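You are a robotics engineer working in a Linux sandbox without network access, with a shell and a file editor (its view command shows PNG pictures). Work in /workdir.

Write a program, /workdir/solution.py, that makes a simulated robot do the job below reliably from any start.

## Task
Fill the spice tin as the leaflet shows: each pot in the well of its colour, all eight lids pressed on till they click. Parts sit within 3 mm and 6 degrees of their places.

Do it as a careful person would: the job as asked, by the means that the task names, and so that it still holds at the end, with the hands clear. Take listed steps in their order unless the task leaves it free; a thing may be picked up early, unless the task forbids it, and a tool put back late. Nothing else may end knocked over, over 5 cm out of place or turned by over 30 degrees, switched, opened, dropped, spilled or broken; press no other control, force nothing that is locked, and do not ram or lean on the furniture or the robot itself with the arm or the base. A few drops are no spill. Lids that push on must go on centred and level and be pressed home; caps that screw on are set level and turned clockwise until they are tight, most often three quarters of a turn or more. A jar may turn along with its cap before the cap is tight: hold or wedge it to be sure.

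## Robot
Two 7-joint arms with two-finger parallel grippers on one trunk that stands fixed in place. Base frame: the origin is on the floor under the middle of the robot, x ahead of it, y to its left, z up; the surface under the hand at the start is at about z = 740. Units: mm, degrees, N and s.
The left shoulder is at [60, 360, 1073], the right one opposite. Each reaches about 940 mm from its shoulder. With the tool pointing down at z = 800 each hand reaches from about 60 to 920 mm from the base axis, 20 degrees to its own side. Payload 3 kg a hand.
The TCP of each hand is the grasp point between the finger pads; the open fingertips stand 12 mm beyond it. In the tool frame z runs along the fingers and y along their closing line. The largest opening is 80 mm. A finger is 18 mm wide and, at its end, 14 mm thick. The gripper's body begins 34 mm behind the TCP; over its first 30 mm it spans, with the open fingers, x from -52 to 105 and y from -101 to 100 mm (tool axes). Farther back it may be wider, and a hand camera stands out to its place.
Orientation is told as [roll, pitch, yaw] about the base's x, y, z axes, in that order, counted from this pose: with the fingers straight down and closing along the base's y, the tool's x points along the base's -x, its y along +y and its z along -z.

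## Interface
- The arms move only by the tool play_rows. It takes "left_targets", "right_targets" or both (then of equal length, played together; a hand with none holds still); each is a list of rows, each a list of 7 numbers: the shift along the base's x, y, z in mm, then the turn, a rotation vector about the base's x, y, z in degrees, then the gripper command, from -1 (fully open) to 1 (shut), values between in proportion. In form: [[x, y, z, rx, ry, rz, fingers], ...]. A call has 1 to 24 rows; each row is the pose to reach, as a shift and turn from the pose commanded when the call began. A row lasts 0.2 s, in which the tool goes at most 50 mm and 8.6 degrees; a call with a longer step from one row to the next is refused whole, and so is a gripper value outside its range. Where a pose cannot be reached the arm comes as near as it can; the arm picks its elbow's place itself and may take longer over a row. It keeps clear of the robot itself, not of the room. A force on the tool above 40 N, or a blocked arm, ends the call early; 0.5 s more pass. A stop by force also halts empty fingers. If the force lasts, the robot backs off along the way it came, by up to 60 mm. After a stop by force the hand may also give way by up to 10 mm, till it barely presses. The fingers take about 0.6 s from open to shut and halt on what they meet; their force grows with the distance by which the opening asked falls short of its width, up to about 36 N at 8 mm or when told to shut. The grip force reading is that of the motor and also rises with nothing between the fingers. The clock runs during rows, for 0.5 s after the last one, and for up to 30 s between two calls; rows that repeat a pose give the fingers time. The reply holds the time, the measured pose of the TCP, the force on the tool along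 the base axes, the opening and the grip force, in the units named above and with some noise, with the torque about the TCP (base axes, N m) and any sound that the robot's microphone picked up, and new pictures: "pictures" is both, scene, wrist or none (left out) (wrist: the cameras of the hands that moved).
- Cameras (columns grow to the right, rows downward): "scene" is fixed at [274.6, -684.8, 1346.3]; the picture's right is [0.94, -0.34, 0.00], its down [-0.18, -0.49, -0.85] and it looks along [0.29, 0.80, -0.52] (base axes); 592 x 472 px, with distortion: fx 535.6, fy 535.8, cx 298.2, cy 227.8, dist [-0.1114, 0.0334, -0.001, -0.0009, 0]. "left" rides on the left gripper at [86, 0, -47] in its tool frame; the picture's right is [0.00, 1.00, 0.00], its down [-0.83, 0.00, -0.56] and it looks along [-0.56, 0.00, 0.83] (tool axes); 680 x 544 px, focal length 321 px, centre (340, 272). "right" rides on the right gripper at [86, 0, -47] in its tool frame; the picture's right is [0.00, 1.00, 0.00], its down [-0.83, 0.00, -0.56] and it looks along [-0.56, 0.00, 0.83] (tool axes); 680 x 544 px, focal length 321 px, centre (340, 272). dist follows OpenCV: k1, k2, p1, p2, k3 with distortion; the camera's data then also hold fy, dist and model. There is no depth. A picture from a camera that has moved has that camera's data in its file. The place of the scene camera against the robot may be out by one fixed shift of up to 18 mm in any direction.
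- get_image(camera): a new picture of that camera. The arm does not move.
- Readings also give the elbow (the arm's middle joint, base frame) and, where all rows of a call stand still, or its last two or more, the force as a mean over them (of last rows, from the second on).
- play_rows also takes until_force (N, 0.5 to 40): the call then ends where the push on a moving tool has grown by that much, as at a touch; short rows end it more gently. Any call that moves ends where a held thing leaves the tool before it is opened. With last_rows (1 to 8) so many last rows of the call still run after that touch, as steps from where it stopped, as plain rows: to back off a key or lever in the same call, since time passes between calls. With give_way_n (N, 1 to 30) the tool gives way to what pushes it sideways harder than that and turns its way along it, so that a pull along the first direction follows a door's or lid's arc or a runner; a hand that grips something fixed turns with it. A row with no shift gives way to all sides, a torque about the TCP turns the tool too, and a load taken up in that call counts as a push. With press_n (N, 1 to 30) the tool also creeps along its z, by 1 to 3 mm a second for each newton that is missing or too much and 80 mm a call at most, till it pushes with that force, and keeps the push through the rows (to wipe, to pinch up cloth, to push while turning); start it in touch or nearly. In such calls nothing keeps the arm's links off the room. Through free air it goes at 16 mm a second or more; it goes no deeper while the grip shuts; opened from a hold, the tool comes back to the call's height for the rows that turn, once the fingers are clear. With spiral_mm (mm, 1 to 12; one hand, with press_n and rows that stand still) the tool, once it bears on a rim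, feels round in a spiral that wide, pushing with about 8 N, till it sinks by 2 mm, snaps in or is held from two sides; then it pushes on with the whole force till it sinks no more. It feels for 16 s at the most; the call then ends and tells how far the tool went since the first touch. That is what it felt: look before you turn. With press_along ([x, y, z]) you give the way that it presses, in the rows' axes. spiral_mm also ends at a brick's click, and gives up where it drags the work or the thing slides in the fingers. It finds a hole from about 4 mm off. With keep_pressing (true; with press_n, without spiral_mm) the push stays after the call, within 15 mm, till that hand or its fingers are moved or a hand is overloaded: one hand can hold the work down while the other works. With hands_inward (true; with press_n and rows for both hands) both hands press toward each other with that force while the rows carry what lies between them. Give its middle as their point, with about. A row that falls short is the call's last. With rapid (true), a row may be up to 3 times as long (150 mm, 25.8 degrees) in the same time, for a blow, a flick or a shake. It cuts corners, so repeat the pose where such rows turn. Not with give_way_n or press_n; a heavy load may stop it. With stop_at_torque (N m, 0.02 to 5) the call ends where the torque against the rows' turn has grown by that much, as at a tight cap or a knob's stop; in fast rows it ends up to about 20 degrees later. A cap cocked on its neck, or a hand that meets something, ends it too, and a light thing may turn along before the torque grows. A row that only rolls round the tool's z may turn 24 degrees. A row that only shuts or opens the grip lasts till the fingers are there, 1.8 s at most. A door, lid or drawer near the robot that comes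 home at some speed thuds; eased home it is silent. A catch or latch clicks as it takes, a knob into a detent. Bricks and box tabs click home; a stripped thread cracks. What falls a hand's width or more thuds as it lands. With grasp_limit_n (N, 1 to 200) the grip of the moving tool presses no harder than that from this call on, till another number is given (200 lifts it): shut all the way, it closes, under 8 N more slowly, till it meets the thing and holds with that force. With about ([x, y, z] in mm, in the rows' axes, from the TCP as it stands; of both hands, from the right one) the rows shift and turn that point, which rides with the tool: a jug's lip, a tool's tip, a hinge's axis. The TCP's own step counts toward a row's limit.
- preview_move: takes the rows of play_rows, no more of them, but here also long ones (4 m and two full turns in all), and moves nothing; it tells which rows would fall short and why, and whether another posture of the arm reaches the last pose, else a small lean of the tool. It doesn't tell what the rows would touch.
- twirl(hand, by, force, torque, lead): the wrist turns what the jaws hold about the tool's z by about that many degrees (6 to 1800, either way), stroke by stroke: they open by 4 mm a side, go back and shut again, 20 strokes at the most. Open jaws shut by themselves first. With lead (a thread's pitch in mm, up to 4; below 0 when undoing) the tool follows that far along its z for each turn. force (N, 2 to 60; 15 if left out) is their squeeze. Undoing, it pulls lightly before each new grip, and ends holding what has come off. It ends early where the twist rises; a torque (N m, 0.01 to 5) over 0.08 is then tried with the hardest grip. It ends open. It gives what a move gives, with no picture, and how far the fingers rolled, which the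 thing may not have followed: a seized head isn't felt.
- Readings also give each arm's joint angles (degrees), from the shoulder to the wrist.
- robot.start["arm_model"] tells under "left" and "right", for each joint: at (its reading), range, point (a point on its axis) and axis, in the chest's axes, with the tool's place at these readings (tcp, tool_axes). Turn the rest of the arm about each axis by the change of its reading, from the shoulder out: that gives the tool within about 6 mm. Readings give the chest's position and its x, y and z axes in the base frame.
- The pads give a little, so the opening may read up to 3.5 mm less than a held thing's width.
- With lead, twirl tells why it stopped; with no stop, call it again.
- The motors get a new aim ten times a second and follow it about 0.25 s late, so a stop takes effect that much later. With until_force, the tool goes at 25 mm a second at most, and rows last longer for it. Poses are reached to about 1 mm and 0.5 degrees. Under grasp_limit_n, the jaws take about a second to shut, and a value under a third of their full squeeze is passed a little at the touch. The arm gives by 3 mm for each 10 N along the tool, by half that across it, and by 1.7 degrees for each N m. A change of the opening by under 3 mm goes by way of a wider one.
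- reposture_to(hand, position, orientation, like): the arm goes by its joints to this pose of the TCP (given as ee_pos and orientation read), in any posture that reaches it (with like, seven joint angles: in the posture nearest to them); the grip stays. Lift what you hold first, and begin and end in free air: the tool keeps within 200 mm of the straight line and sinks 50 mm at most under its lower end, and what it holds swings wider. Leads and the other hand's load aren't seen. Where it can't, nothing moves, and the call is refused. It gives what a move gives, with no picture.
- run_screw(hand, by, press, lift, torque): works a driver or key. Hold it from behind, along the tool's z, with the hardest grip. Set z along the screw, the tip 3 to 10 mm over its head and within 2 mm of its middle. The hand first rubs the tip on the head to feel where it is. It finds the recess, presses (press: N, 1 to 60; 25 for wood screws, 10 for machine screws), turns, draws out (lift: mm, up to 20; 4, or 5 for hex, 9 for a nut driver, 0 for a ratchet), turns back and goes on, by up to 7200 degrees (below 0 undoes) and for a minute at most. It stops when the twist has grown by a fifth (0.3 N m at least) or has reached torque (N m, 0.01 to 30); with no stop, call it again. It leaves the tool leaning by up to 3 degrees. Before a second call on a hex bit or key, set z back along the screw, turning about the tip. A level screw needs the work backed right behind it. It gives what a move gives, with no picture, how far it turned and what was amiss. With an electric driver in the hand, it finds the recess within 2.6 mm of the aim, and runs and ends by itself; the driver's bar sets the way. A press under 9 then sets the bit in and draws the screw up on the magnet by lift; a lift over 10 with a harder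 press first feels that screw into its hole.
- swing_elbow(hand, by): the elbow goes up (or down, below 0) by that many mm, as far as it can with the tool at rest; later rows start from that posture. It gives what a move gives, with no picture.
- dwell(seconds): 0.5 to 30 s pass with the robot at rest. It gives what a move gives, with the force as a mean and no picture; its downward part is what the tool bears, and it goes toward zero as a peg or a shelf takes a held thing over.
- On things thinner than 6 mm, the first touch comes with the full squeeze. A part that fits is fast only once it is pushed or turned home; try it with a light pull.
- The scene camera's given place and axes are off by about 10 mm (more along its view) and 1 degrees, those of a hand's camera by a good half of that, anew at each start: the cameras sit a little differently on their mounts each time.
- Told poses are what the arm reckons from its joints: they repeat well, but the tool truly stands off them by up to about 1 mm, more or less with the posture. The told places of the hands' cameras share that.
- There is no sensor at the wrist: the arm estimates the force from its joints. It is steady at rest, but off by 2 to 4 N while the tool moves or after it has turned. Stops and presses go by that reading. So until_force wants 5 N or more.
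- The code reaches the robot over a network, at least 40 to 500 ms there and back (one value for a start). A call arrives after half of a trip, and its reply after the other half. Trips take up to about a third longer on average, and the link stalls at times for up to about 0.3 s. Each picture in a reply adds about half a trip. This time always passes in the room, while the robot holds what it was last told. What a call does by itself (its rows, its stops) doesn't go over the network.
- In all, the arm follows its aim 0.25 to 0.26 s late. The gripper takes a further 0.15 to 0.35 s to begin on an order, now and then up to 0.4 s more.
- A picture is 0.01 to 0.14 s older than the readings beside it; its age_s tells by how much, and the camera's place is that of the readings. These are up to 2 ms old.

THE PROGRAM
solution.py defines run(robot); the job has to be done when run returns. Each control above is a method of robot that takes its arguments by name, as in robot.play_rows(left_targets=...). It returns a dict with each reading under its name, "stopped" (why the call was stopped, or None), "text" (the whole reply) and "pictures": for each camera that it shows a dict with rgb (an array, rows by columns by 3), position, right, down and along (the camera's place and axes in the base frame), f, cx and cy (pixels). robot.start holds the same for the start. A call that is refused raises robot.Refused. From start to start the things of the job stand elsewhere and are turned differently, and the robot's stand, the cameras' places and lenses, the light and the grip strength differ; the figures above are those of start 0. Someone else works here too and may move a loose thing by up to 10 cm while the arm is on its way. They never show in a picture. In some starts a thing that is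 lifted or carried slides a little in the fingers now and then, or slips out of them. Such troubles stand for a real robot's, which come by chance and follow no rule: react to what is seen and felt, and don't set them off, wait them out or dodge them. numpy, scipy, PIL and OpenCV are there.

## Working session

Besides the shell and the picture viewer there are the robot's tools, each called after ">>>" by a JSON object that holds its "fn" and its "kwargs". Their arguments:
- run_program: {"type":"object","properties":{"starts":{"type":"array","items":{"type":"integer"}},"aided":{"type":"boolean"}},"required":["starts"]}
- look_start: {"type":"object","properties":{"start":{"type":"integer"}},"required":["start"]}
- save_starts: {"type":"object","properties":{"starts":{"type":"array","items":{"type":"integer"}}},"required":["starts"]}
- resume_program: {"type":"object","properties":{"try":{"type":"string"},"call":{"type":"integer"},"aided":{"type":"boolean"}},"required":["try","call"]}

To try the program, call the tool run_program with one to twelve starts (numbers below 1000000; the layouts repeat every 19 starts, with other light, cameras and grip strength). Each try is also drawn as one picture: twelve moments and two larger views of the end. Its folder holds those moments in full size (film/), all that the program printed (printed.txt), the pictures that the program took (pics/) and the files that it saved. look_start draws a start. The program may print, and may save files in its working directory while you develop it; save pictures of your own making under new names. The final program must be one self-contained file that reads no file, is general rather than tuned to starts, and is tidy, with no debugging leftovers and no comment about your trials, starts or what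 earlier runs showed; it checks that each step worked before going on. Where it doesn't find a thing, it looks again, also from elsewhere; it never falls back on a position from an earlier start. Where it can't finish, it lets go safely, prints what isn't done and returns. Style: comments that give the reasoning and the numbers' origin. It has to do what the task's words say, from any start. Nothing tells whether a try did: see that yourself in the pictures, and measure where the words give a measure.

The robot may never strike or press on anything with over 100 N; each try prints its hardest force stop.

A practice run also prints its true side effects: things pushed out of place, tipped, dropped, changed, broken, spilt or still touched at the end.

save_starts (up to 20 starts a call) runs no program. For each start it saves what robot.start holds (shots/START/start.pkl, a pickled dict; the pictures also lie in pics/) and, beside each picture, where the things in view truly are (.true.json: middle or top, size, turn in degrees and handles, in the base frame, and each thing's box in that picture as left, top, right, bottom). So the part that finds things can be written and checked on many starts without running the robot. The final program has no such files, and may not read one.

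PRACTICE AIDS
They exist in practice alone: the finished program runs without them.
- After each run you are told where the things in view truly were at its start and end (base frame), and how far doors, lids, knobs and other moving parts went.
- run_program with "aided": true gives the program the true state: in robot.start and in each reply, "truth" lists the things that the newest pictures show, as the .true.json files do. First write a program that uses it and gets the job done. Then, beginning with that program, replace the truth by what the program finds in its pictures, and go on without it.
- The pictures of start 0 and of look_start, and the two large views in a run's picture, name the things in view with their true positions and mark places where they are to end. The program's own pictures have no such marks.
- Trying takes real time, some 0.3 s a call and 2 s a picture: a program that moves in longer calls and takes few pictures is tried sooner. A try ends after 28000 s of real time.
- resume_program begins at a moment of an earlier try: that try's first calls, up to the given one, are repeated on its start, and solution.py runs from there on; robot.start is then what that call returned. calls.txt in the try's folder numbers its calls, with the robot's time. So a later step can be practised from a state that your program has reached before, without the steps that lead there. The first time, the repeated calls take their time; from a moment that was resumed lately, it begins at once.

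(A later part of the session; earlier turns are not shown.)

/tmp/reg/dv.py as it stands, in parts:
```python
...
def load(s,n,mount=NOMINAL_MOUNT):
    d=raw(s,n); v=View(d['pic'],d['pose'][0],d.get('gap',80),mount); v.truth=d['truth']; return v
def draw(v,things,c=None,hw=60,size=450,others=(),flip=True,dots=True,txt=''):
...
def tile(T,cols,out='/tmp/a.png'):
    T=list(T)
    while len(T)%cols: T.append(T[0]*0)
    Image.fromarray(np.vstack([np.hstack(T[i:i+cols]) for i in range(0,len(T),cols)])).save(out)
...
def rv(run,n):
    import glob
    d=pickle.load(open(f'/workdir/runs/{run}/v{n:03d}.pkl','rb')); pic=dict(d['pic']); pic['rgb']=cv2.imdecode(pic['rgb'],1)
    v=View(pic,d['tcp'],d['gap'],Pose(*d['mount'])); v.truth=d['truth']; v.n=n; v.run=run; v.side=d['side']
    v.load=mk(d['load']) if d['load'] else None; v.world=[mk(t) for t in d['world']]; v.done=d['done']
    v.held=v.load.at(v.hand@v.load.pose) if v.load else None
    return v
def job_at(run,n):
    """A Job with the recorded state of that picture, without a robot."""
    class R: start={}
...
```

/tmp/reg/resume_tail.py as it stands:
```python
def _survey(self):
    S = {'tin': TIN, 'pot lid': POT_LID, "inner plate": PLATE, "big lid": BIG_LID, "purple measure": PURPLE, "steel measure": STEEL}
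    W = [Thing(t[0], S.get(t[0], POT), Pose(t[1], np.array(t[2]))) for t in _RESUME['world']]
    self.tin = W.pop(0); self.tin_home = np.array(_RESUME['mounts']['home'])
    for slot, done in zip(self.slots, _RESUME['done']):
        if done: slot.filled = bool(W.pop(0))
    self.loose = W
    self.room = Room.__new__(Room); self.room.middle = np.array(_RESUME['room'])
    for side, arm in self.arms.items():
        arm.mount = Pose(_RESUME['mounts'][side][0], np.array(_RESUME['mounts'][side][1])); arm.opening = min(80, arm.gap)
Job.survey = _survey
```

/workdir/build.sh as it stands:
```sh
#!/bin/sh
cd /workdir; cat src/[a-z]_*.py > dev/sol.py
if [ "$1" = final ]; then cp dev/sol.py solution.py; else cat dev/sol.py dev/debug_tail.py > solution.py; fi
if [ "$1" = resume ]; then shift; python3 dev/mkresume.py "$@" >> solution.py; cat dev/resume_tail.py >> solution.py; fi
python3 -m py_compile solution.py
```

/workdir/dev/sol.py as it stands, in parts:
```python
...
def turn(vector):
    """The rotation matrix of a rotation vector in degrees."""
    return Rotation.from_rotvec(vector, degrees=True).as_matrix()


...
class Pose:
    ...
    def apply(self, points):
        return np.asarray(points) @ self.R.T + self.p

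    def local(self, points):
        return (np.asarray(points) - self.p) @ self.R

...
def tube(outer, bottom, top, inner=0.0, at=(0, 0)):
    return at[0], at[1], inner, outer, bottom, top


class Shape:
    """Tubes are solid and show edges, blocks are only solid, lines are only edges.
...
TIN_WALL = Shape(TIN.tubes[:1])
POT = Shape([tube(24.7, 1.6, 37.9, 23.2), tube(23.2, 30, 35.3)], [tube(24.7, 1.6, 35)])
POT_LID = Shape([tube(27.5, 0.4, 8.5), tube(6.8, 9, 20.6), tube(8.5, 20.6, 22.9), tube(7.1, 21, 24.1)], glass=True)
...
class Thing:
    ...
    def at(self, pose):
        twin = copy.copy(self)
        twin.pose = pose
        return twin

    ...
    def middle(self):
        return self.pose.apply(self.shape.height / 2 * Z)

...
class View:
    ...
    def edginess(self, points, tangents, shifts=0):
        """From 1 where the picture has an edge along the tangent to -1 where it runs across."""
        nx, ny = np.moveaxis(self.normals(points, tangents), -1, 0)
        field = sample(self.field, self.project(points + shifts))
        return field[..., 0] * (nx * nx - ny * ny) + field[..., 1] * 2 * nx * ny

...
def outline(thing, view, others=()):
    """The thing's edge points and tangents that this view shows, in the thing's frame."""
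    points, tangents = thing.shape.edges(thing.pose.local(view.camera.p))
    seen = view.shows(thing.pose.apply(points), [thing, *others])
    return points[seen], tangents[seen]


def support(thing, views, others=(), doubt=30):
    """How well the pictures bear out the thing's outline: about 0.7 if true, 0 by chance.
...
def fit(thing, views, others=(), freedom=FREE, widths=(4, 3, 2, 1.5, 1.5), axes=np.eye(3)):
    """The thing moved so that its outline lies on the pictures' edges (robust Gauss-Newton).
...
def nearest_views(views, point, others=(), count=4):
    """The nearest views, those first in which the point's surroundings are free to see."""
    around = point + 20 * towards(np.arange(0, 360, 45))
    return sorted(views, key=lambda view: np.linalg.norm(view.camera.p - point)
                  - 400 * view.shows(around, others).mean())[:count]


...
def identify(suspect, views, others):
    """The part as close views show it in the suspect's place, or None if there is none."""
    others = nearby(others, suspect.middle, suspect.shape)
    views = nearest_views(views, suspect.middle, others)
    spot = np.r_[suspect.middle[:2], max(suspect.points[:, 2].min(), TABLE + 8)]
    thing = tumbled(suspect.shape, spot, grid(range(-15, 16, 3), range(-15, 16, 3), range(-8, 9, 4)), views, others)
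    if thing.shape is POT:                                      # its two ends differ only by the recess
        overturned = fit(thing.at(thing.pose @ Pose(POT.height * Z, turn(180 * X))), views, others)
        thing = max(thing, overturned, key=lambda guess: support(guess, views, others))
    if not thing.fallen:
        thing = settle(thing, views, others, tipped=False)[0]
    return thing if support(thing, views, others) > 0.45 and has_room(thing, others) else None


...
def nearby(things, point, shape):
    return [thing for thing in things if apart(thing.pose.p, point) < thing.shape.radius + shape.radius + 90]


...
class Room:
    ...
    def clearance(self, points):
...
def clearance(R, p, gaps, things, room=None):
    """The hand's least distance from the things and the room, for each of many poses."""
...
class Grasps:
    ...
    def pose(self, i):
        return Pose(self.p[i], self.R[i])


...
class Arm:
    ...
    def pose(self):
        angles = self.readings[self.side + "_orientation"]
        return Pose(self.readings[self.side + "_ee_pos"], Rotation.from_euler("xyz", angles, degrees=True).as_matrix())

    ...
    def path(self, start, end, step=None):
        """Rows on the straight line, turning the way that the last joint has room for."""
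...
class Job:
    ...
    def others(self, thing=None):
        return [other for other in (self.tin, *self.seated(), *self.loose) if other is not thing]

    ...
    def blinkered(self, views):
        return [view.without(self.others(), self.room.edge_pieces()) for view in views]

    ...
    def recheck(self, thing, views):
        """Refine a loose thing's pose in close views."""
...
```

View /tmp/a.png

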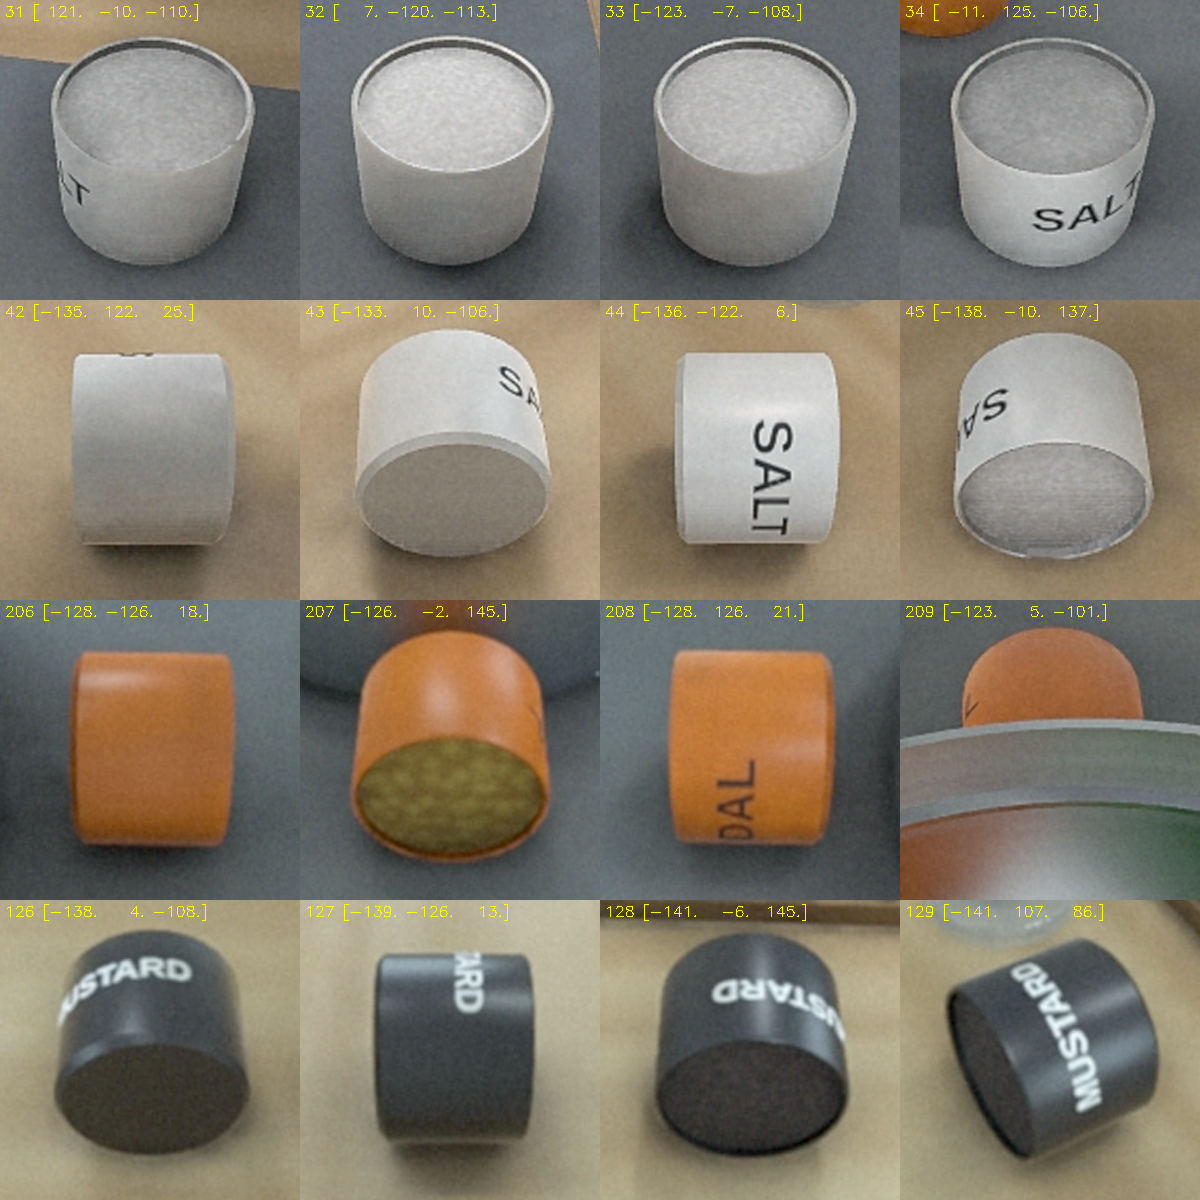

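```bash
cd /workdir && cat > dev/t2.py <<'E'
from dv import *
import glob
REC=Shape([tube(23.2,35.2,35.3)],POT.solids)
def tc(thing,views,others):
    t=c=0
    for view in views:
        P,T=outline(thing,view,others)
        if len(P): t+=view.edginess(thing.pose.apply(P),T@thing.pose.R.T).sum(); c+=len(P)
    return t,c
for f in sorted(glob.glob('/workdir/runs/022_*/id*.pkl')):
    run=f.split('/')[-2]; key,p,R,ns,res=pickle.load(open(f,'rb'))
    if key!='POT' or not res: continue
    th=Thing('',POT,Pose(*res)); j=job_at(run,ns[-1]); views=[rv(run,k) for k in ns[-4:]]
    t=min(views[-1].truth,key=lambda t:np.linalg.norm(th.middle-t['centre']))
    if np.linalg.norm(th.middle-t['centre'])>10: continue
    views=j.blinkered(views); others=nearby(j.others(),th.middle,POT)
    o=fit(th.at(th.pose@Pose((POT.height+1.6)*Z,turn(180*X))),views,others)
    out=[]
    for g in sorted((th,o),key=lambda g:g.pose.tilt>100):
        a,c=tc(Thing('',REC,g.pose),views,others); A,C=tc(g,views,others)
        out.append(f'tilt {g.pose.tilt:3.0f} rec {a/max(c,1):5.2f} ({c:3d}) all {A/C:.2f} ({C}) llr {A-.35*C:4.0f}')
    print(run[-3:],ns[-1],t['name'][:4],t['tilt'],' | '.join(out))
E
python3 dev/t2.py
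```

```text
114 34 salt 0 tilt   1 rec  0.86 (147) all 0.87 (579) llr  301 | tilt 179 rec  0.00 (  0) all 0.84 (309) llr  150
114 45 salt 90 tilt  91 rec  0.67 ( 35) all 0.75 (386) llr  153 | tilt  89 rec  0.18 ( 43) all 0.69 (396) llr  136
114 58 salt 0 tilt   1 rec  0.82 (188) all 0.84 (628) llr  308 | tilt 179 rec  0.00 (  0) all 0.88 (324) llr  172
114 69 salt 90 tilt  91 rec  0.60 ( 35) all 0.76 (387) llr  157 | tilt  89 rec  0.08 ( 43) all 0.68 (405) llr  132
114 82 salt 90 tilt  91 rec  0.72 ( 34) all 0.77 (397) llr  167 | tilt  88 rec  0.14 ( 44) all 0.68 (462) llr  153
114 93 salt 0 tilt   1 rec  0.85 (187) all 0.84 (627) llr  306 | tilt 179 rec  0.00 (  0) all 0.88 (323) llr  171
114 103 salt 90 tilt  88 rec  0.00 (  0) all 0.77 (360) llr  151 | tilt  91 rec  0.61 ( 42) all 0.74 (447) llr  175
115 33 salt 0 tilt   1 rec  0.56 (258) all 0.74 (646) llr  251 | tilt 179 rec  0.00 (  0) all 0.87 (318) llr  165
115 48 salt 89 tilt  90 rec  0.62 ( 13) all 0.78 (284) llr  121 | tilt  90 rec  0.17 ( 16) all 0.69 (274) llr   93
115 62 salt 0 tilt   1 rec  0.77 (128) all 0.83 (516) llr  246 | tilt 179 rec  0.00 (  0) all 0.87 (285) llr  147
115 77 salt 90 tilt  92 rec  0.56 ( 39) all 0.73 (301) llr  115 | tilt  88 rec  0.20 ( 46) all 0.65 (363) llr  108
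115 91 salt 0 tilt   1 rec  0.75 (125) all 0.81 (513) llr  234 | tilt 179 rec  0.00 (  0) all 0.86 (278) llr  142
115 110 salt 90 tilt  92 rec  0.58 ( 41) all 0.70 (343) llr  120 | tilt  87 rec  0.08 ( 46) all 0.63 (428) llr  119
115 124 salt 0 tilt   1 rec  0.81 (126) all 0.82 (516) llr  244 | tilt 179 rec  0.00 (  0) all 0.88 (282) llr  148
117 39 salt 0 tilt   1 rec  0.73 (137) all 0.80 (499) llr  225 | tilt 179 rec  0.00 (  0) all 0.85 (254) llr  127
117 56 salt 0 tilt   1 rec  0.65 (130) all 0.77 (479) llr  203 | tilt 179 rec  0.00 (  0) all 0.84 (238) llr  116
117 74 salt 0 tilt   1 rec  0.77 (129) all 0.80 (446) llr  201 | tilt 179 rec  0.00 (  0) all 0.85 (231) llr  115
117 85 salt 90 tilt  92 rec  0.30 ( 40) all 0.67 (341) llr  108 | tilt  89 rec  0.39 ( 44) all 0.69 (352) llr  120
117 97 salt 90 tilt  92 rec  0.60 ( 38) all 0.70 (340) llr  120 | tilt  89 rec  0.25 ( 44) all 0.68 (355) llr  119
117 108 salt 0 tilt   0 rec  0.73 (177) all 0.80 (591) llr  264 | tilt 180 rec  0.00 (  0) all 0.88 (309) llr  165
117 129 must 90 tilt  91 rec  0.61 ( 46) all 0.82 (458) llr  214 | tilt  89 rec  0.33 ( 41) all 0.74 (393) llr  154
117 140 must 0 tilt   0 rec  0.70 (112) all 0.72 (530) llr  197 | tilt 178 rec  0.00 (  0) all 0.71 (295) llr  107
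117 161 turm 0 tilt   0 rec  0.82 (154) all 0.89 (494) llr  265 | tilt 179 rec  0.00 (  0) all 0.90 (243) llr  135
117 186 chil 0 tilt   0 rec  0.75 (148) all 0.83 (563) llr  269 | tilt 180 rec  0.00 (  0) all 0.85 (295) llr  149
117 209 dal  90 tilt  90 rec  0.79 ( 42) all 0.86 (327) llr  167 | tilt  90 rec  0.00 (  0) all 0.87 (252) llr  130
117 220 dal  0 tilt   1 rec  0.85 (116) all 0.89 (530) llr  285 | tilt 179 rec  0.00 (  0) all 0.88 (292) llr  155
117 240 dal  90 tilt  91 rec  0.73 ( 41) all 0.83 (312) llr  151 | tilt  89 rec  0.34 ( 44) all 0.73 (327) llr  125
117 256 dal  90 tilt  91 rec  0.75 ( 41) all 0.80 (315) llr  143 | tilt  89 rec  0.36 ( 44) all 0.71 (330) llr  118
117 276 dal  90 tilt  91 rec  0.79 ( 41) all 0.83 (313) llr  150 | tilt  89 rec  0.28 ( 45) all 0.72 (329) llr  120
117 293 dal  90 tilt  91 rec  0.77 ( 41) all 0.82 (315) llr  147 | tilt  89 rec  0.33 ( 43) all 0.71 (331) llr  118
117 304 dal  0 tilt   1 rec  0.85 (110) all 0.87 (527) llr  275 | tilt 179 rec  0.00 (  0) all 0.88 (293) llr  155
119 39 salt 89 tilt  90 rec  0.71 ( 24) all 0.70 (265) llr   93 | tilt  90 rec  0.27 ( 35) all 0.62 (299) llr   79
119 50 salt 0 tilt   0 rec  0.84 (109) all 0.87 (509) llr  267 | tilt 179 rec  0.00 (  0) all 0.89 (285) llr  154
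119 61 salt 90 tilt  92 rec  0.17 ( 38) all 0.61 (291) llr   76 | tilt  89 rec  0.26 ( 48) all 0.69 (310) llr  105
119 72 salt 0 tilt   1 rec  0.81 (143) all 0.84 (561) llr  275 | tilt 179 rec  0.00 (  0) all 0.88 (301) llr  161
119 83 salt 90 tilt  91 rec  0.58 ( 40) all 0.83 (293) llr  142 | tilt  89 rec  0.34 ( 46) all 0.71 (303) llr  108
119 94 salt 0 tilt   1 rec  0.83 (145) all 0.86 (559) llr  288 | tilt 179 rec  0.00 (  0) all 0.91 (300) llr  169
119 109 salt 90 tilt  91 rec  0.62 ( 43) all 0.76 (348) llr  143 | tilt  89 rec  0.31 ( 45) all 0.67 (355) llr  114
125 44 must 0 tilt   1 rec  0.82 (158) all 0.79 (526) llr  229 | tilt 179 rec  0.00 (  0) all 0.71 (261) llr   95
125 85 turm 88 tilt  89 rec  0.75 ( 21) all 0.85 (257) llr  127 | tilt  91 rec  0.00 (  0) all 0.87 (198) llr  104
125 99 turm 0 tilt   0 rec  0.83 (145) all 0.90 (570) llr  313 | tilt 179 rec  0.00 (  0) all 0.94 (305) llr  179
125 129 chil 0 tilt   0 rec  0.83 (159) all 0.80 (576) llr  262 | tilt 180 rec  0.00 (  0) all 0.88 (306) llr  162
125 151 dal  0 tilt   0 rec  0.86 (145) all 0.90 (487) llr  266 | tilt 179 rec  0.00 (  0) all 0.94 (249) llr  146
127 34 salt 0 tilt   0 rec  0.76 (145) all 0.81 (559) llr  256 | tilt 179 rec  0.00 (  0) all 0.85 (296) llr  148
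127 53 must 0 tilt   2 rec  0.82 (110) all 0.77 (437) llr  182 | tilt 178 rec  0.00 (  0) all 0.82 (246) llr  116
```

```bash
cd /workdir && cat > dev/t2.py <<'E'
from dv import *
import glob
def tc(thing,views,others):
    t=c=0
    for view in views:
        P,T=outline(thing,view,others)
        if len(P): t+=view.edginess(thing.pose.apply(P),T@thing.pose.R.T).sum(); c+=len(P)
    return t,c
C=[]
for f in sorted(glob.glob('/workdir/runs/022_*/id*.pkl')):
    run=f.split('/')[-2]; key,p,R,ns,res=pickle.load(open(f,'rb'))
    if key!='POT' or not res: continue
    th=Thing('',POT,Pose(*res)); j=job_at(run,ns[-1]); views=[rv(run,k) for k in ns[-4:]]
    t=min(views[-1].truth,key=lambda t:np.linalg.norm(th.middle-t['centre']))
    if np.linalg.norm(th.middle-t['centre'])>10 or t['tilt']<50: continue
    C.append((run,ns[-1],th,t,j.blinkered(views),nearby(j.others(),th.middle,POT)))
for r in (22.2,22.6,23,23.4):
  P2=Shape([*POT.tubes,tube(r,0,5)],POT.blocks); REC=Shape([tube(23.2,35.2,35.3)],P2.solids); S=[]
  for run,n,th,t,views,others in C:
    a=fit(Thing('',P2,th.pose),views,others); o=fit(a.at(a.pose@Pose((POT.height)*Z,turn(180*X))),views,others)
    out=[]
    for g in (a,o):
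        x,c=tc(Thing('',REC,g.pose),views,others); A,N=tc(g,views,others)
        out.append((A-.5*N,f'tilt {g.pose.tilt:4.1f} rec {x/max(c,1):5.2f} ({c:3d}) all {A/N:.2f} ({N}) llr {A-.5*N:4.0f}',A/N,g))
    out.sort(key=lambda o:-o[0]); S.append(out[0][2])
    if r==23: print(run[-3:],n,t['name'][:4],' | '.join(o[1] for o in out), out[0][3].middle-t['centre'])
  print(r,np.mean(S))
E
python3 dev/t2.py
```

```text
22.2 0.7783400722777154
22.6 0.7871684503296023
114 45 salt tilt 91.1 rec  0.67 ( 36) all 0.75 (489) llr  125 | tilt 91.8 rec  0.22 ( 33) all 0.62 (486) llr   56 [-0.04  0.98 -0.69]
114 69 salt tilt 91.0 rec  0.60 ( 37) all 0.76 (490) llr  129 | tilt 91.8 rec  0.11 ( 34) all 0.63 (489) llr   61 [-0.54  0.24 -0.57]
114 82 salt tilt 90.4 rec  0.78 ( 38) all 0.77 (503) llr  136 | tilt 90.5 rec  0.17 ( 40) all 0.61 (554) llr   62 [-0.66  0.29 -0.44]
114 103 salt tilt 90.8 rec  0.55 ( 44) all 0.75 (516) llr  128 | tilt 87.9 rec  0.00 (  0) all 0.68 (480) llr   86 [-0.85 -0.13 -0.25]
115 48 salt tilt 89.8 rec  0.63 ( 13) all 0.79 (353) llr  102 | tilt 93.1 rec  0.37 ( 10) all 0.66 (344) llr   54 [ 0.23  0.06 -0.67]
115 77 salt tilt 90.6 rec  0.61 ( 40) all 0.79 (366) llr  107 | tilt 91.9 rec  0.27 ( 43) all 0.68 (406) llr   72 [-0.44  0.66 -0.57]
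115 110 salt tilt 90.5 rec  0.67 ( 41) all 0.76 (444) llr  114 | tilt 90.9 rec  0.17 ( 44) all 0.63 (475) llr   63 [-0.07  0.05 -0.74]
117 85 salt tilt 90.5 rec  0.48 ( 43) all 0.78 (429) llr  120 | tilt 92.0 rec  0.38 ( 41) all 0.66 (429) llr   71 [-0.94  0.14  0.4 ]
117 97 salt tilt 90.5 rec  0.69 ( 41) all 0.79 (431) llr  127 | tilt 91.9 rec  0.28 ( 40) all 0.68 (429) llr   79 [-0.81  0.03  0.28]
117 129 must tilt 90.7 rec  0.60 ( 44) all 0.82 (552) llr  176 | tilt 90.7 rec  0.42 ( 38) all 0.68 (495) llr   90 [-0.7   0.76 -0.61]
117 209 dal  tilt 89.7 rec  0.78 ( 42) all 0.85 (374) llr  131 | tilt 90.7 rec  0.00 (  0) all 0.76 (346) llr   88 [-1.22 -0.04 -0.28]
117 240 dal  tilt 90.7 rec  0.71 ( 41) all 0.84 (393) llr  132 | tilt 92.0 rec  0.39 ( 41) all 0.74 (396) llr   97 [-1.55 -0.68 -0.48]
117 256 dal  tilt 90.7 rec  0.72 ( 41) all 0.80 (393) llr  118 | tilt 92.0 rec  0.46 ( 41) all 0.74 (396) llr   97 [-1.77 -0.6  -0.26]
117 276 dal  tilt 90.7 rec  0.76 ( 41) all 0.83 (394) llr  129 | tilt 92.0 rec  0.41 ( 41) all 0.74 (398) llr   96 [-1.69 -0.66 -0.44]
117 293 dal  tilt 90.5 rec  0.77 ( 41) all 0.82 (393) llr  125 | tilt 91.7 rec  0.46 ( 41) all 0.72 (396) llr   88 [-1.55 -0.74 -0.33]
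119 39 salt tilt 90.2 rec  0.73 ( 24) all 0.68 (343) llr   60 | tilt 92.7 rec  0.28 ( 32) all 0.54 (357) llr   14 [ 1.13 -0.61 -0.8 ]
119 61 salt tilt 90.7 rec  0.31 ( 41) all 0.78 (367) llr  104 | tilt 91.9 rec  0.35 ( 43) all 0.70 (372) llr   76 [ 1.23 -0.25  0.49]
119 83 salt tilt 90.7 rec  0.57 ( 41) all 0.83 (358) llr  119 | tilt 91.9 rec  0.41 ( 44) all 0.72 (369) llr   79 [ 1.03 -0.05  0.4 ]
119 109 salt tilt 90.1 rec  0.67 ( 44) all 0.77 (441) llr  117 | tilt 90.9 rec  0.29 ( 43) all 0.62 (439) llr   52 [ 0.29 -0.18  0.  ]
125 85 turm tilt 88.6 rec  0.74 ( 21) all 0.84 (314) llr  107 | tilt 94.3 rec  0.00 (  0) all 0.72 (275) llr   59 [ 0.29  0.21 -0.  ]
23 0.7900901797997273
23.4 0.7808571561514333
```

```bash
cd /workdir && python3 - <<'E'
import sys; sys.path.insert(0,'dev'); from ed import *
sub(M,"POT = Shape([tube(24.7, 1.6, 37.9, 23.2), tube(23.2, 30, 35.3)], [tube(24.7, 1.6, 35)])","POT = Shape([tube(24.7, 1.6, 37.9, 23.2), tube(23.2, 30, 35.3), tube(23, 0, 5)], [tube(24.7, 1.6, 35)])")
sub(F,"key=lambda guess: support(guess, views, others))\n    if not thing.fallen:","key=lambda guess: support(guess, views, others, 300))\n    if not thing.fallen:")
E
./build.sh; cat > dev/ti.py <<'E'
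from dv import *
import glob, time
for f in sorted(glob.glob(f'/workdir/runs/{sys.argv[1]}*/id*.pkl')):
    run=f.split('/')[-2]; key,p,R,ns,res=pickle.load(open(f,'rb'))
    th=Thing('',globals()[key],Pose(p,R)); j=job_at(run,ns[-1]); views=[rv(run,k) for k in ns[-8:]]
    t=min(views[-1].truth,key=lambda t:np.linalg.norm(th.middle-t['centre'])); t0=time.time()
    views=j.blinkered(views); r=identify(th,views,j.others())
    real=np.linalg.norm(th.middle-t['centre'])<25 and 'plate' not in t['name']
    s=r and support(r,nearest_views(views,r.middle,j.others()),j.others())
    ok=(real and r and abs(r.pose.tilt-t['tilt'])<4 and np.linalg.norm(r.middle-t['centre'])<3) or (not real and not r)
    print(run[-3:],ns[-1],f'{s:.2f}' if r else '-',end=' | ') if ok else print('\nBAD',run,ns[-1],key,th.middle.round(),r and (r.middle,r.pose.tilt,s),t['name'],t['centre'],t['tilt'])
E
python3 dev/ti.py 022
```

```text
114 34 0.73 | 114 45 0.71 | 114 58 0.75 | 114 69 0.72 | 114 82 0.72 | 114 93 0.73 | 114 103 0.69 | 115 33 0.69 | 115 44 - | 115 48 0.73 | 115 62 0.75 | 115 73 - | 115 77 0.72 | 115 91 0.72 | 115 102 - | 115 106 - | 115 110 0.70 | 115 124 0.74 | 117 39 0.76 | 117 56 0.73 | 117 74 0.75 | 117 85 0.75 | 117 97 0.71 | 117 108 0.76 | 117 129 0.78 | 117 140 0.67 | 117 161 0.84 | 117 186 0.79 | 117 209 0.79 | 117 220 0.81 | 117 232 - | 117 236 - | 117 240 0.78 | 117 252 - | 117 256 0.73 | 117 268 - | 117 272 - | 117 276 0.77 | 117 289 - | 117 293 0.77 | 117 304 0.80 | 119 39 0.65 | 119 50 0.78 | 119 61 0.64 | 119 72 0.78 | 119 83 0.77 | 119 94 0.81 | 119 105 - | 119 109 0.72 | 125 44 0.72 | 
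BAD 022_start125 66 POT [912.  92. 772.] (array([910.83,  81.34, 777.07]), np.float64(57.90680773218579), np.float64(0.3427711803596938)) mustard pot [841.0, 161.0, 775.0] 0
125 81 - | 125 85 0.77 | 125 99 0.85 | 125 129 0.77 | 125 151 0.85 | 125 175 0.71 | 127 34 0.77 | 127 53 0.76 | 127 64 - | 127 68 - | 127 86 - | 127 102 - | 127 105 - | 127 109 - | 127 113 - | 127 132 - | 127 136 - | 
BAD 022_start127 140 POT [774. 260. 772.] None small steel measure [784.0, 276.0, 757.0] 0
127 154 - | 127 169 - | 127 201 - | 
BAD 022_start127 219 POT [928.  64. 782.] (array([935.2 ,  58.71, 768.12]), np.float64(47.09062384981404), np.float64(0.7174281879572578)) salt pot [785.0, 79.0, 775.0] 0
```

```bash
cd /workdir && for r in 114 117; do echo == $r; grep -vE "STOCK|^\S+   tin|FIND" runs/022_start$r/log.txt | cut -c1-190 | grep -B4 -A1 -E "hand's way|not where" | head -50; done
```

```text
== 114
[533]   new [('salt', '[382.9 187.4 764.8] y-22.1 t91.2')] missing []
[533] PLAN salt pot [382.9 187.4 764.8] y-22.1 t91.2 cost inf left lean -25.0 w 50.0 
[533] !! STAND UP salt [382.9 187.4 764.8] y-22.1 t91.2
[548]   recheck [70] None 0.46 [382.7 187.8 764.8] y-22.3 t91.4 err [-0.8  0.5 -0.6] tilt 91.4/90
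[552] !! SETBACK in recheck it is not where it was
[552] !! RECOVER salt pot [403.  179.6 799.3] y-22.7 t50.4 67.9 []
== 117
[233]   recheck [40] None 0.64 [674.5 113.  805.2] y-1.4 t179.2 err [-1.5  0.2  1.2] tilt 179.2/0
[237]   recheck [41] None 0.65 [674.9 112.7 805. ] y-18.4 t178.8 err [-1.   0.1  1. ] tilt 178.8/0
[237]   recheck [41, 40] None 0.74 [674.7 112.7 804.9] y-21.7 t178.7 err [-1.2  0.2  0.9] tilt 178.7/0
[241]     play l {'until_force': 8} left [ 0.1 -0.4 -7.5] F [1.1, -0.5, -1.6] gap 67.9 ['stopped in row 12 (left hand): the force on the tool changed by as much as was asked; the commanded p
[241] !! SETBACK in pick something is in the hand's way
[241] !! RECOVER salt pot [674.7 113.4 801.8] y-132.6 t25.9 67.9 ["stopped in row 12 (left hand): the force on the tool changed by as much as was asked; the commanded pose now lies on the ro
--
[351]   recheck [57] None 0.64 [674.9 112.  805.2] y44.4 t179.1 err [-1.2 -0.7  1.2] tilt 179.1/0
[354]   recheck [58] None 0.62 [675.  112.3 805. ] y82.8 t178.9 err [-1.2 -0.5  1. ] tilt 178.9/0
[354]   recheck [58, 57] None 0.72 [675.1 112.2 805. ] y100.9 t178.9 err [-1.2 -0.6  1. ] tilt 178.9/0
[358]     play l {'until_force': 8} left [-0.6 -0.2 -7.9] F [0.9, 0.1, -0.1] gap 67.9 ['stopped in row 11 (left hand): the force on the tool changed by as much as was asked; the commanded po
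[358] !! SETBACK in pick something is in the hand's way
[358] !! RECOVER salt pot [675.5 112.5 802.2] y-14.5 t25.4 67.9 ["stopped in row 11 (left hand): the force on the tool changed by as much as was asked; the commanded pose now lies on the row
--
[581] !! IDENT [85, 84, 81, 79] [ 552.9 -288.5  778.4] y-175.6 t89.9 0.68 [ 514.9 -292.6  777.2] y5.7 t92.0 err [-1.2  0.3  0.5] tilt 92.0/90
[581]   new [('salt', '[ 514.9 -292.6  777.2] y5.7 t92.0')] missing []
[581] PLAN salt pot [ 514.9 -292.6  777.2] y5.7 t92.0 cost inf left lean -25.0 w 50.0 
[581] !! STAND UP salt [ 514.9 -292.6  777.2] y5.7 t92.0
[593] !! SETBACK in recheck it is not where it was
[593] !! RECOVER salt pot [ 537.  -291.   869.6] y5.9 t49.9 68.0 []
--
[1776]   new [('dal', '[500.6 445.3 777. ] y8.9 t91.3')] missing []
[1776] PLAN dal pot [500.6 445.3 777. ] y8.9 t91.3 cost inf left lean -25.0 w 50.0 
[1776] !! STAND UP dal [500.6 445.3 777. ] y8.9 t91.3
[1787]   recheck [241] None 0.42 [501.  445.4 776.9] y9.6 t91.1 err [-1.2 -0.5 -0.4] tilt 91.1/90
[1790] !! SETBACK in recheck it is not where it was
[1790] !! RECOVER dal pot [522.8 448.9 811.5] y9.4 t49.7 68.0 []
--
[1882]   new [('dal', '[500.4 445.4 777.2] y8.8 t91.3')] missing []
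[1882] PLAN dal pot [500.4 445.4 777.2] y8.8 t91.3 cost inf left lean -25.0 w 50.0 
[1882] !! STAND UP dal [500.4 445.4 777.2] y8.8 t91.3
[1893]   recheck [257] None 0.48 [500.9 445.4 777.1] y9.4 t91.1 err [-1.3 -0.5 -0.3] tilt 91.1/90
[1896] !! SETBACK in recheck it is not where it was
[1896] !! RECOVER dal pot [522.5 449.1 811.9] y9.1 t49.8 68.0 []
--
[2023]   new [('dal', '[500.5 445.4 777. ] y8.5 t91.2')] missing []
[2023] PLAN dal pot [500.5 445.4 777. ] y8.5 t91.2 cost inf left lean -25.0 w 50.0 
[2023] !! STAND UP dal [500.5 445.4 777. ] y8.5 t91.2
[2034]   recheck [277] None 0.45 [501.1 445.1 776.9] y9.3 t90.9 err [-1.2 -0.8 -0.4] tilt 90.9/90
[2038] !! SETBACK in recheck it is not where it was
[2038] !! RECOVER dal pot [522.5 449.3 811.8] y9.6 t49.9 68.0 []
```

```bash
cd /workdir && cat > dev/t1.py <<'E'
from dv import *
j=job_at('022_start117',41); v=rv('022_start117',41)
print(j.tin.pose.p, v.hand.p, v.hand.tilt, v.hand.yaw)
for z in (810,805,801.8,797,794.3):
    print(z,clearance(v.hand.R[None],np.array([[674.8,113,z]]),np.array([67.9]),j.others(),j.room))
T=[draw(rv('022_start117',n),[],None,size=450) for n in (39,40,41)]
for run,n in (('022_start114',70),('022_start114',71),('022_start117',241),('022_start117',242)):
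    T.append(draw(rv(run,n),[],None,size=450,txt=f'{n}'))
key,p,R,ns,res=pickle.load(open(f'/workdir/runs/022_start127/id219.pkl','rb')); th=Thing('',POT,Pose(*res))
T.append(draw(rv('022_start127',219),[th],th.middle,80))
tile(T,4)
E
python3 dev/t1.py
```

```text
[683.64  79.1  751.41] [675.2 112.9 827.8] 24.88170314284271 -132.58699456592203
810 [3.32]
805 [1.92]
801.8 [1.63]
797 [1.53]
794.3 [1.53]
```

View /tmp/a.png

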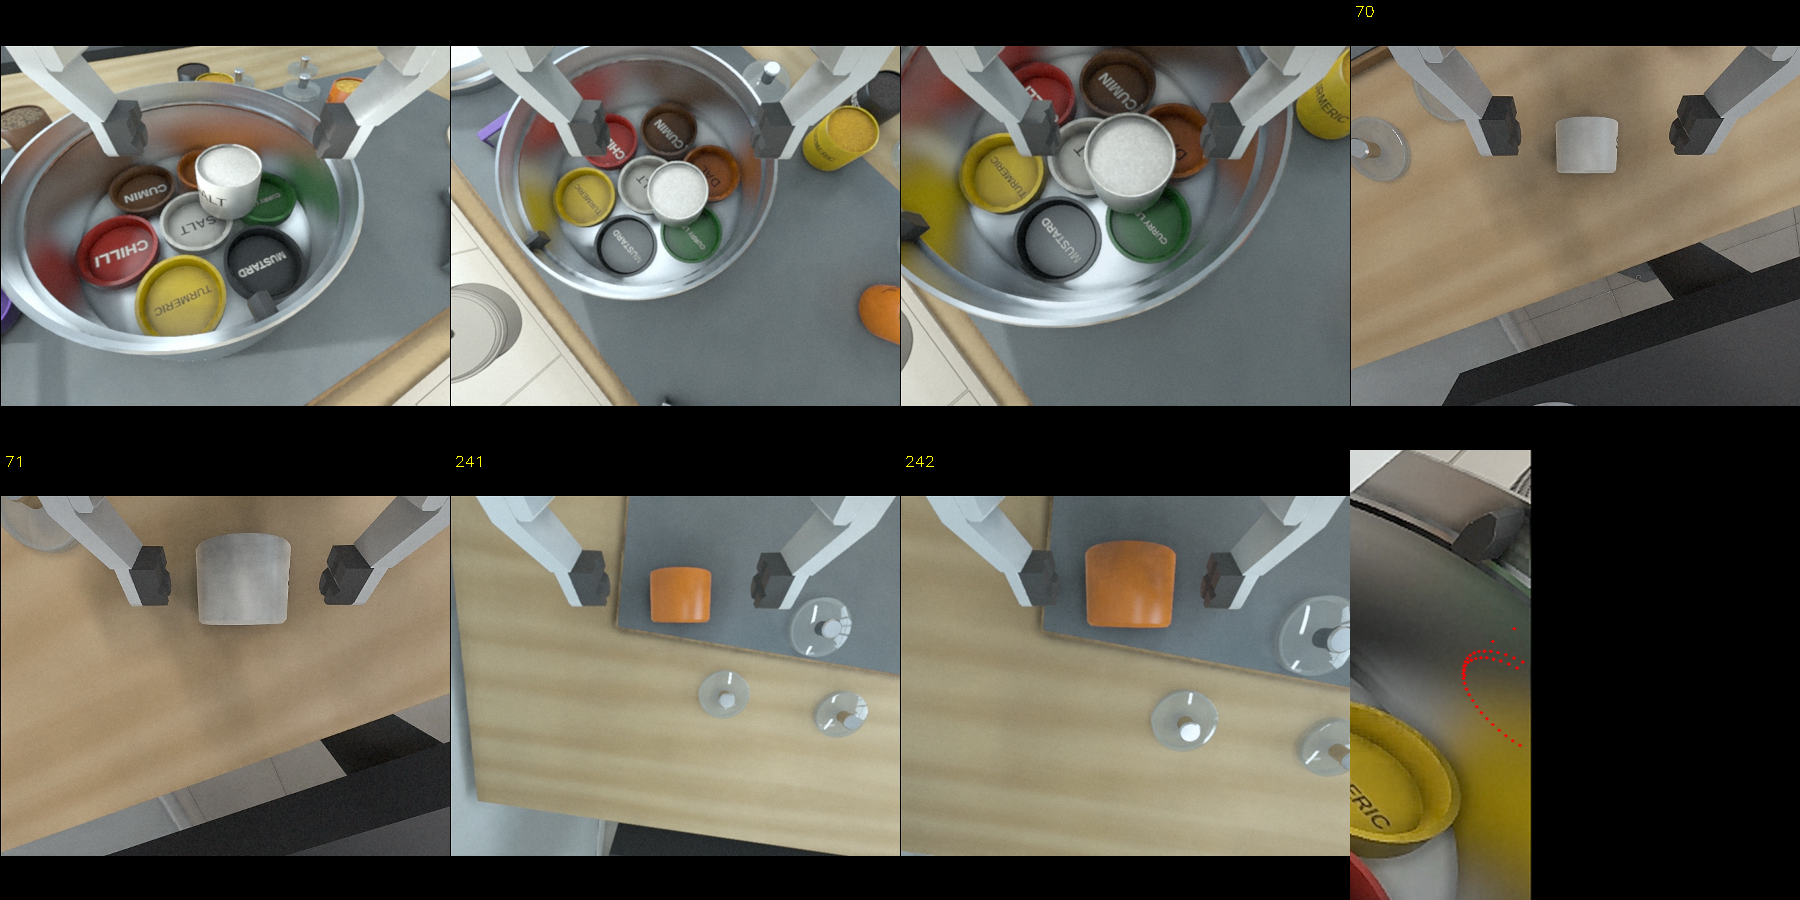

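```bash
cd /workdir && cat > dev/t1.py <<'E'
from dv import *
T=[]
for run,i,n in (('022_start114',69,70),('022_start114',69,71),('022_start117',240,242),('022_start117',85,86)):
    key,p,R,ns,res=pickle.load(open(f'/workdir/runs/{run}/id{i:03d}.pkl','rb')); j=job_at(run,n)
    th=identify(Thing('',POT,Pose(p,R)),j.blinkered([rv(run,k) for k in ns[-4:]]),j.others()); v=rv(run,n)
    print(support(th,[v],j.others()), th.pose.local(v.camera.p), len(outline(th,v,j.others())[0]))
    T.append(draw(v,[th],th.middle,40,400))
    try: j.recheck(th,[v]); print(' ok',support(th,[v],j.others()))
    except Setback as e: print(e)
key,p,R,ns,res=pickle.load(open(f'/workdir/runs/022_start127/id219.pkl','rb')); j=job_at('022_start127',219); V=[rv('022_start127',k) for k in ns[-8:]]
th=identify(Thing('',POT,Pose(p,R)),j.blinkered(V),j.others())
for v in nearest_views(V,th.middle,j.others()): T.append(draw(v,[th],th.middle,80,400,others=j.others(),txt=str(v.n)))
tile(T,4)
E
python3 dev/t1.py
```

```text
0.5269850665559791 [-185.74    9.11    0.55] 115
 ok 0.6243794218410883
0.43306062358296366 [-127.34    9.47    2.19] 87
 ok 0.4786894703394577
0.48172083831389007 [-133.23    1.39    3.3 ] 86
 ok 0.4827991134659026
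0.512010432921009 [-183.77    3.      3.4 ] 98
 ok 0.5200304449011839
```

View /tmp/a.png

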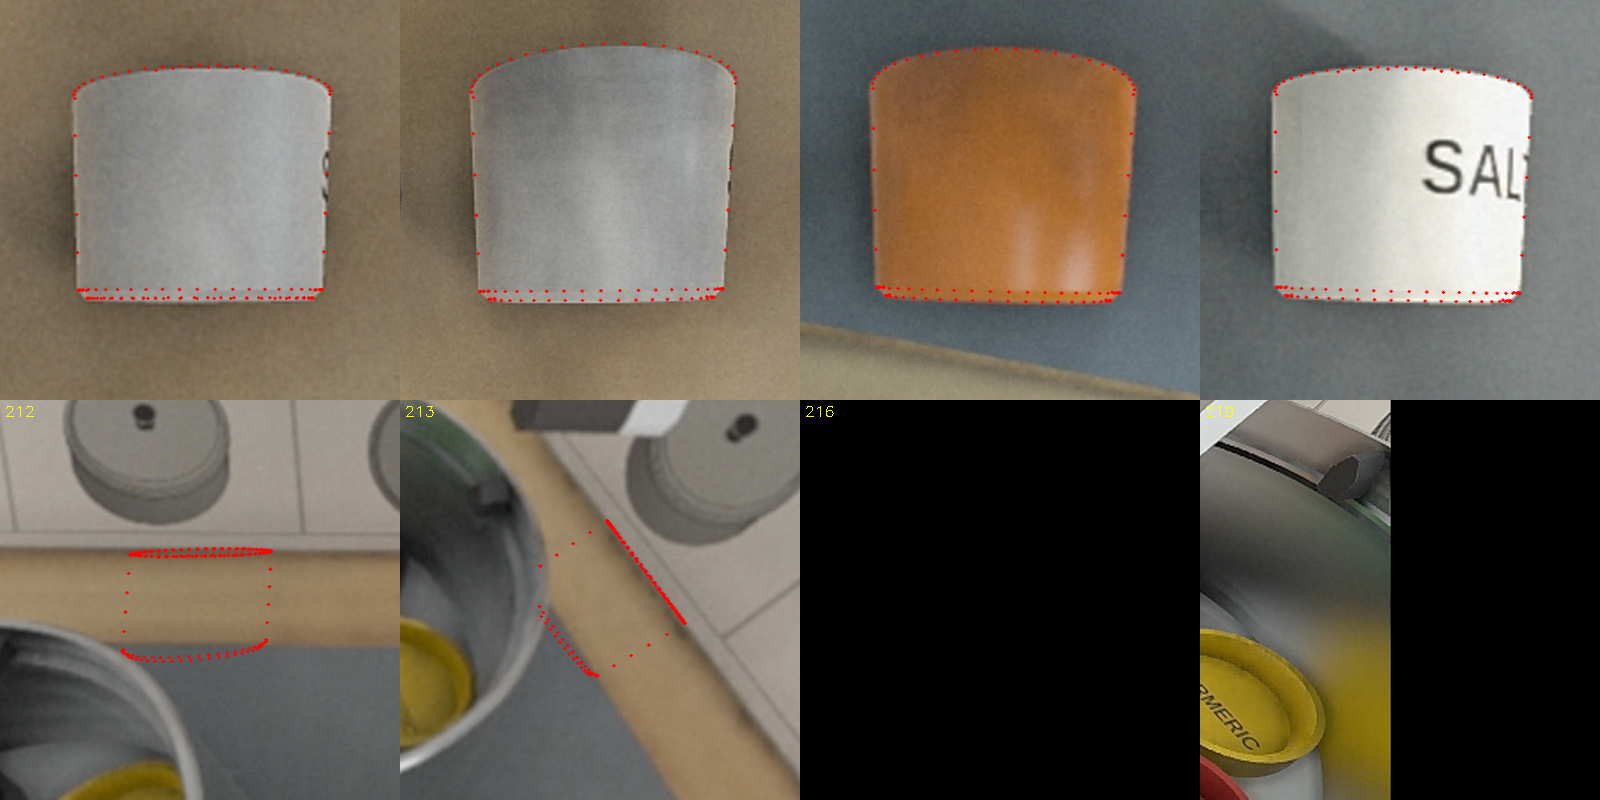

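```bash
cd /workdir && grep -vE "STOCK|^\S+   tin|FIND|recheck|  load|picked|sits" runs/022_start125/log.txt | cut -c1-200 | grep -B8 -A6 -E "cannot get" | head -50
```

```text
[291] !! RECOVER turmeric pot [776.5 172.3 887.6] y-21.6 t14.6 0.0 []
[347] !! TILTED turmeric pot [754.0, 183.0, 790.0] 88
[347] !! TILTED small steel measure [541.0, 466.0, 752.0] 8
[347] !! TILTED pot lid [556.0, 373.0, 758.0] 13
[347] !! IDENT [65, 56, 59, 62] [896.5  91.8 761. ] y-3.5 t54.8 0.67 [900.6  77.1 757.5] y1.1 t57.5 err -
[347]   new [('turmeric', '[900.6  77.1 757.5] y1.1 t57.5')] missing []
[347] PLAN turmeric pot [900.6  77.1 757.5] y1.1 t57.5 cost inf left lean -25.0 w 50.0 
[347] !! STAND UP turmeric [900.6  77.1 757.5] y1.1 t57.5
[347] !! SETBACK in stand_up the hand cannot get at it
[347] !! RECOVER turmeric pot [721.5 -34.5 988.9] y74.9 t0.2 80.0 []
[415] !! TILTED turmeric pot [754.0, 183.0, 790.0] 88
[415] !! TILTED small steel measure [541.0, 466.0, 752.0] 8
[415] !! TILTED pot lid [556.0, 373.0, 758.0] 13
[460] !! IDENT [79, 78, 81, 80] [790.  427.2 740. ] y0.0 t0.0 0.31 None
[511] !! IDENT [82, 85, 84, 77] [745.3 201.1 790.5] y-62.9 t91.4 0.72 [746.6 200.6 789.5] y-65.9 t88.9 err [ 0.3  0.3 -0.1] tilt 88.9/88
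```

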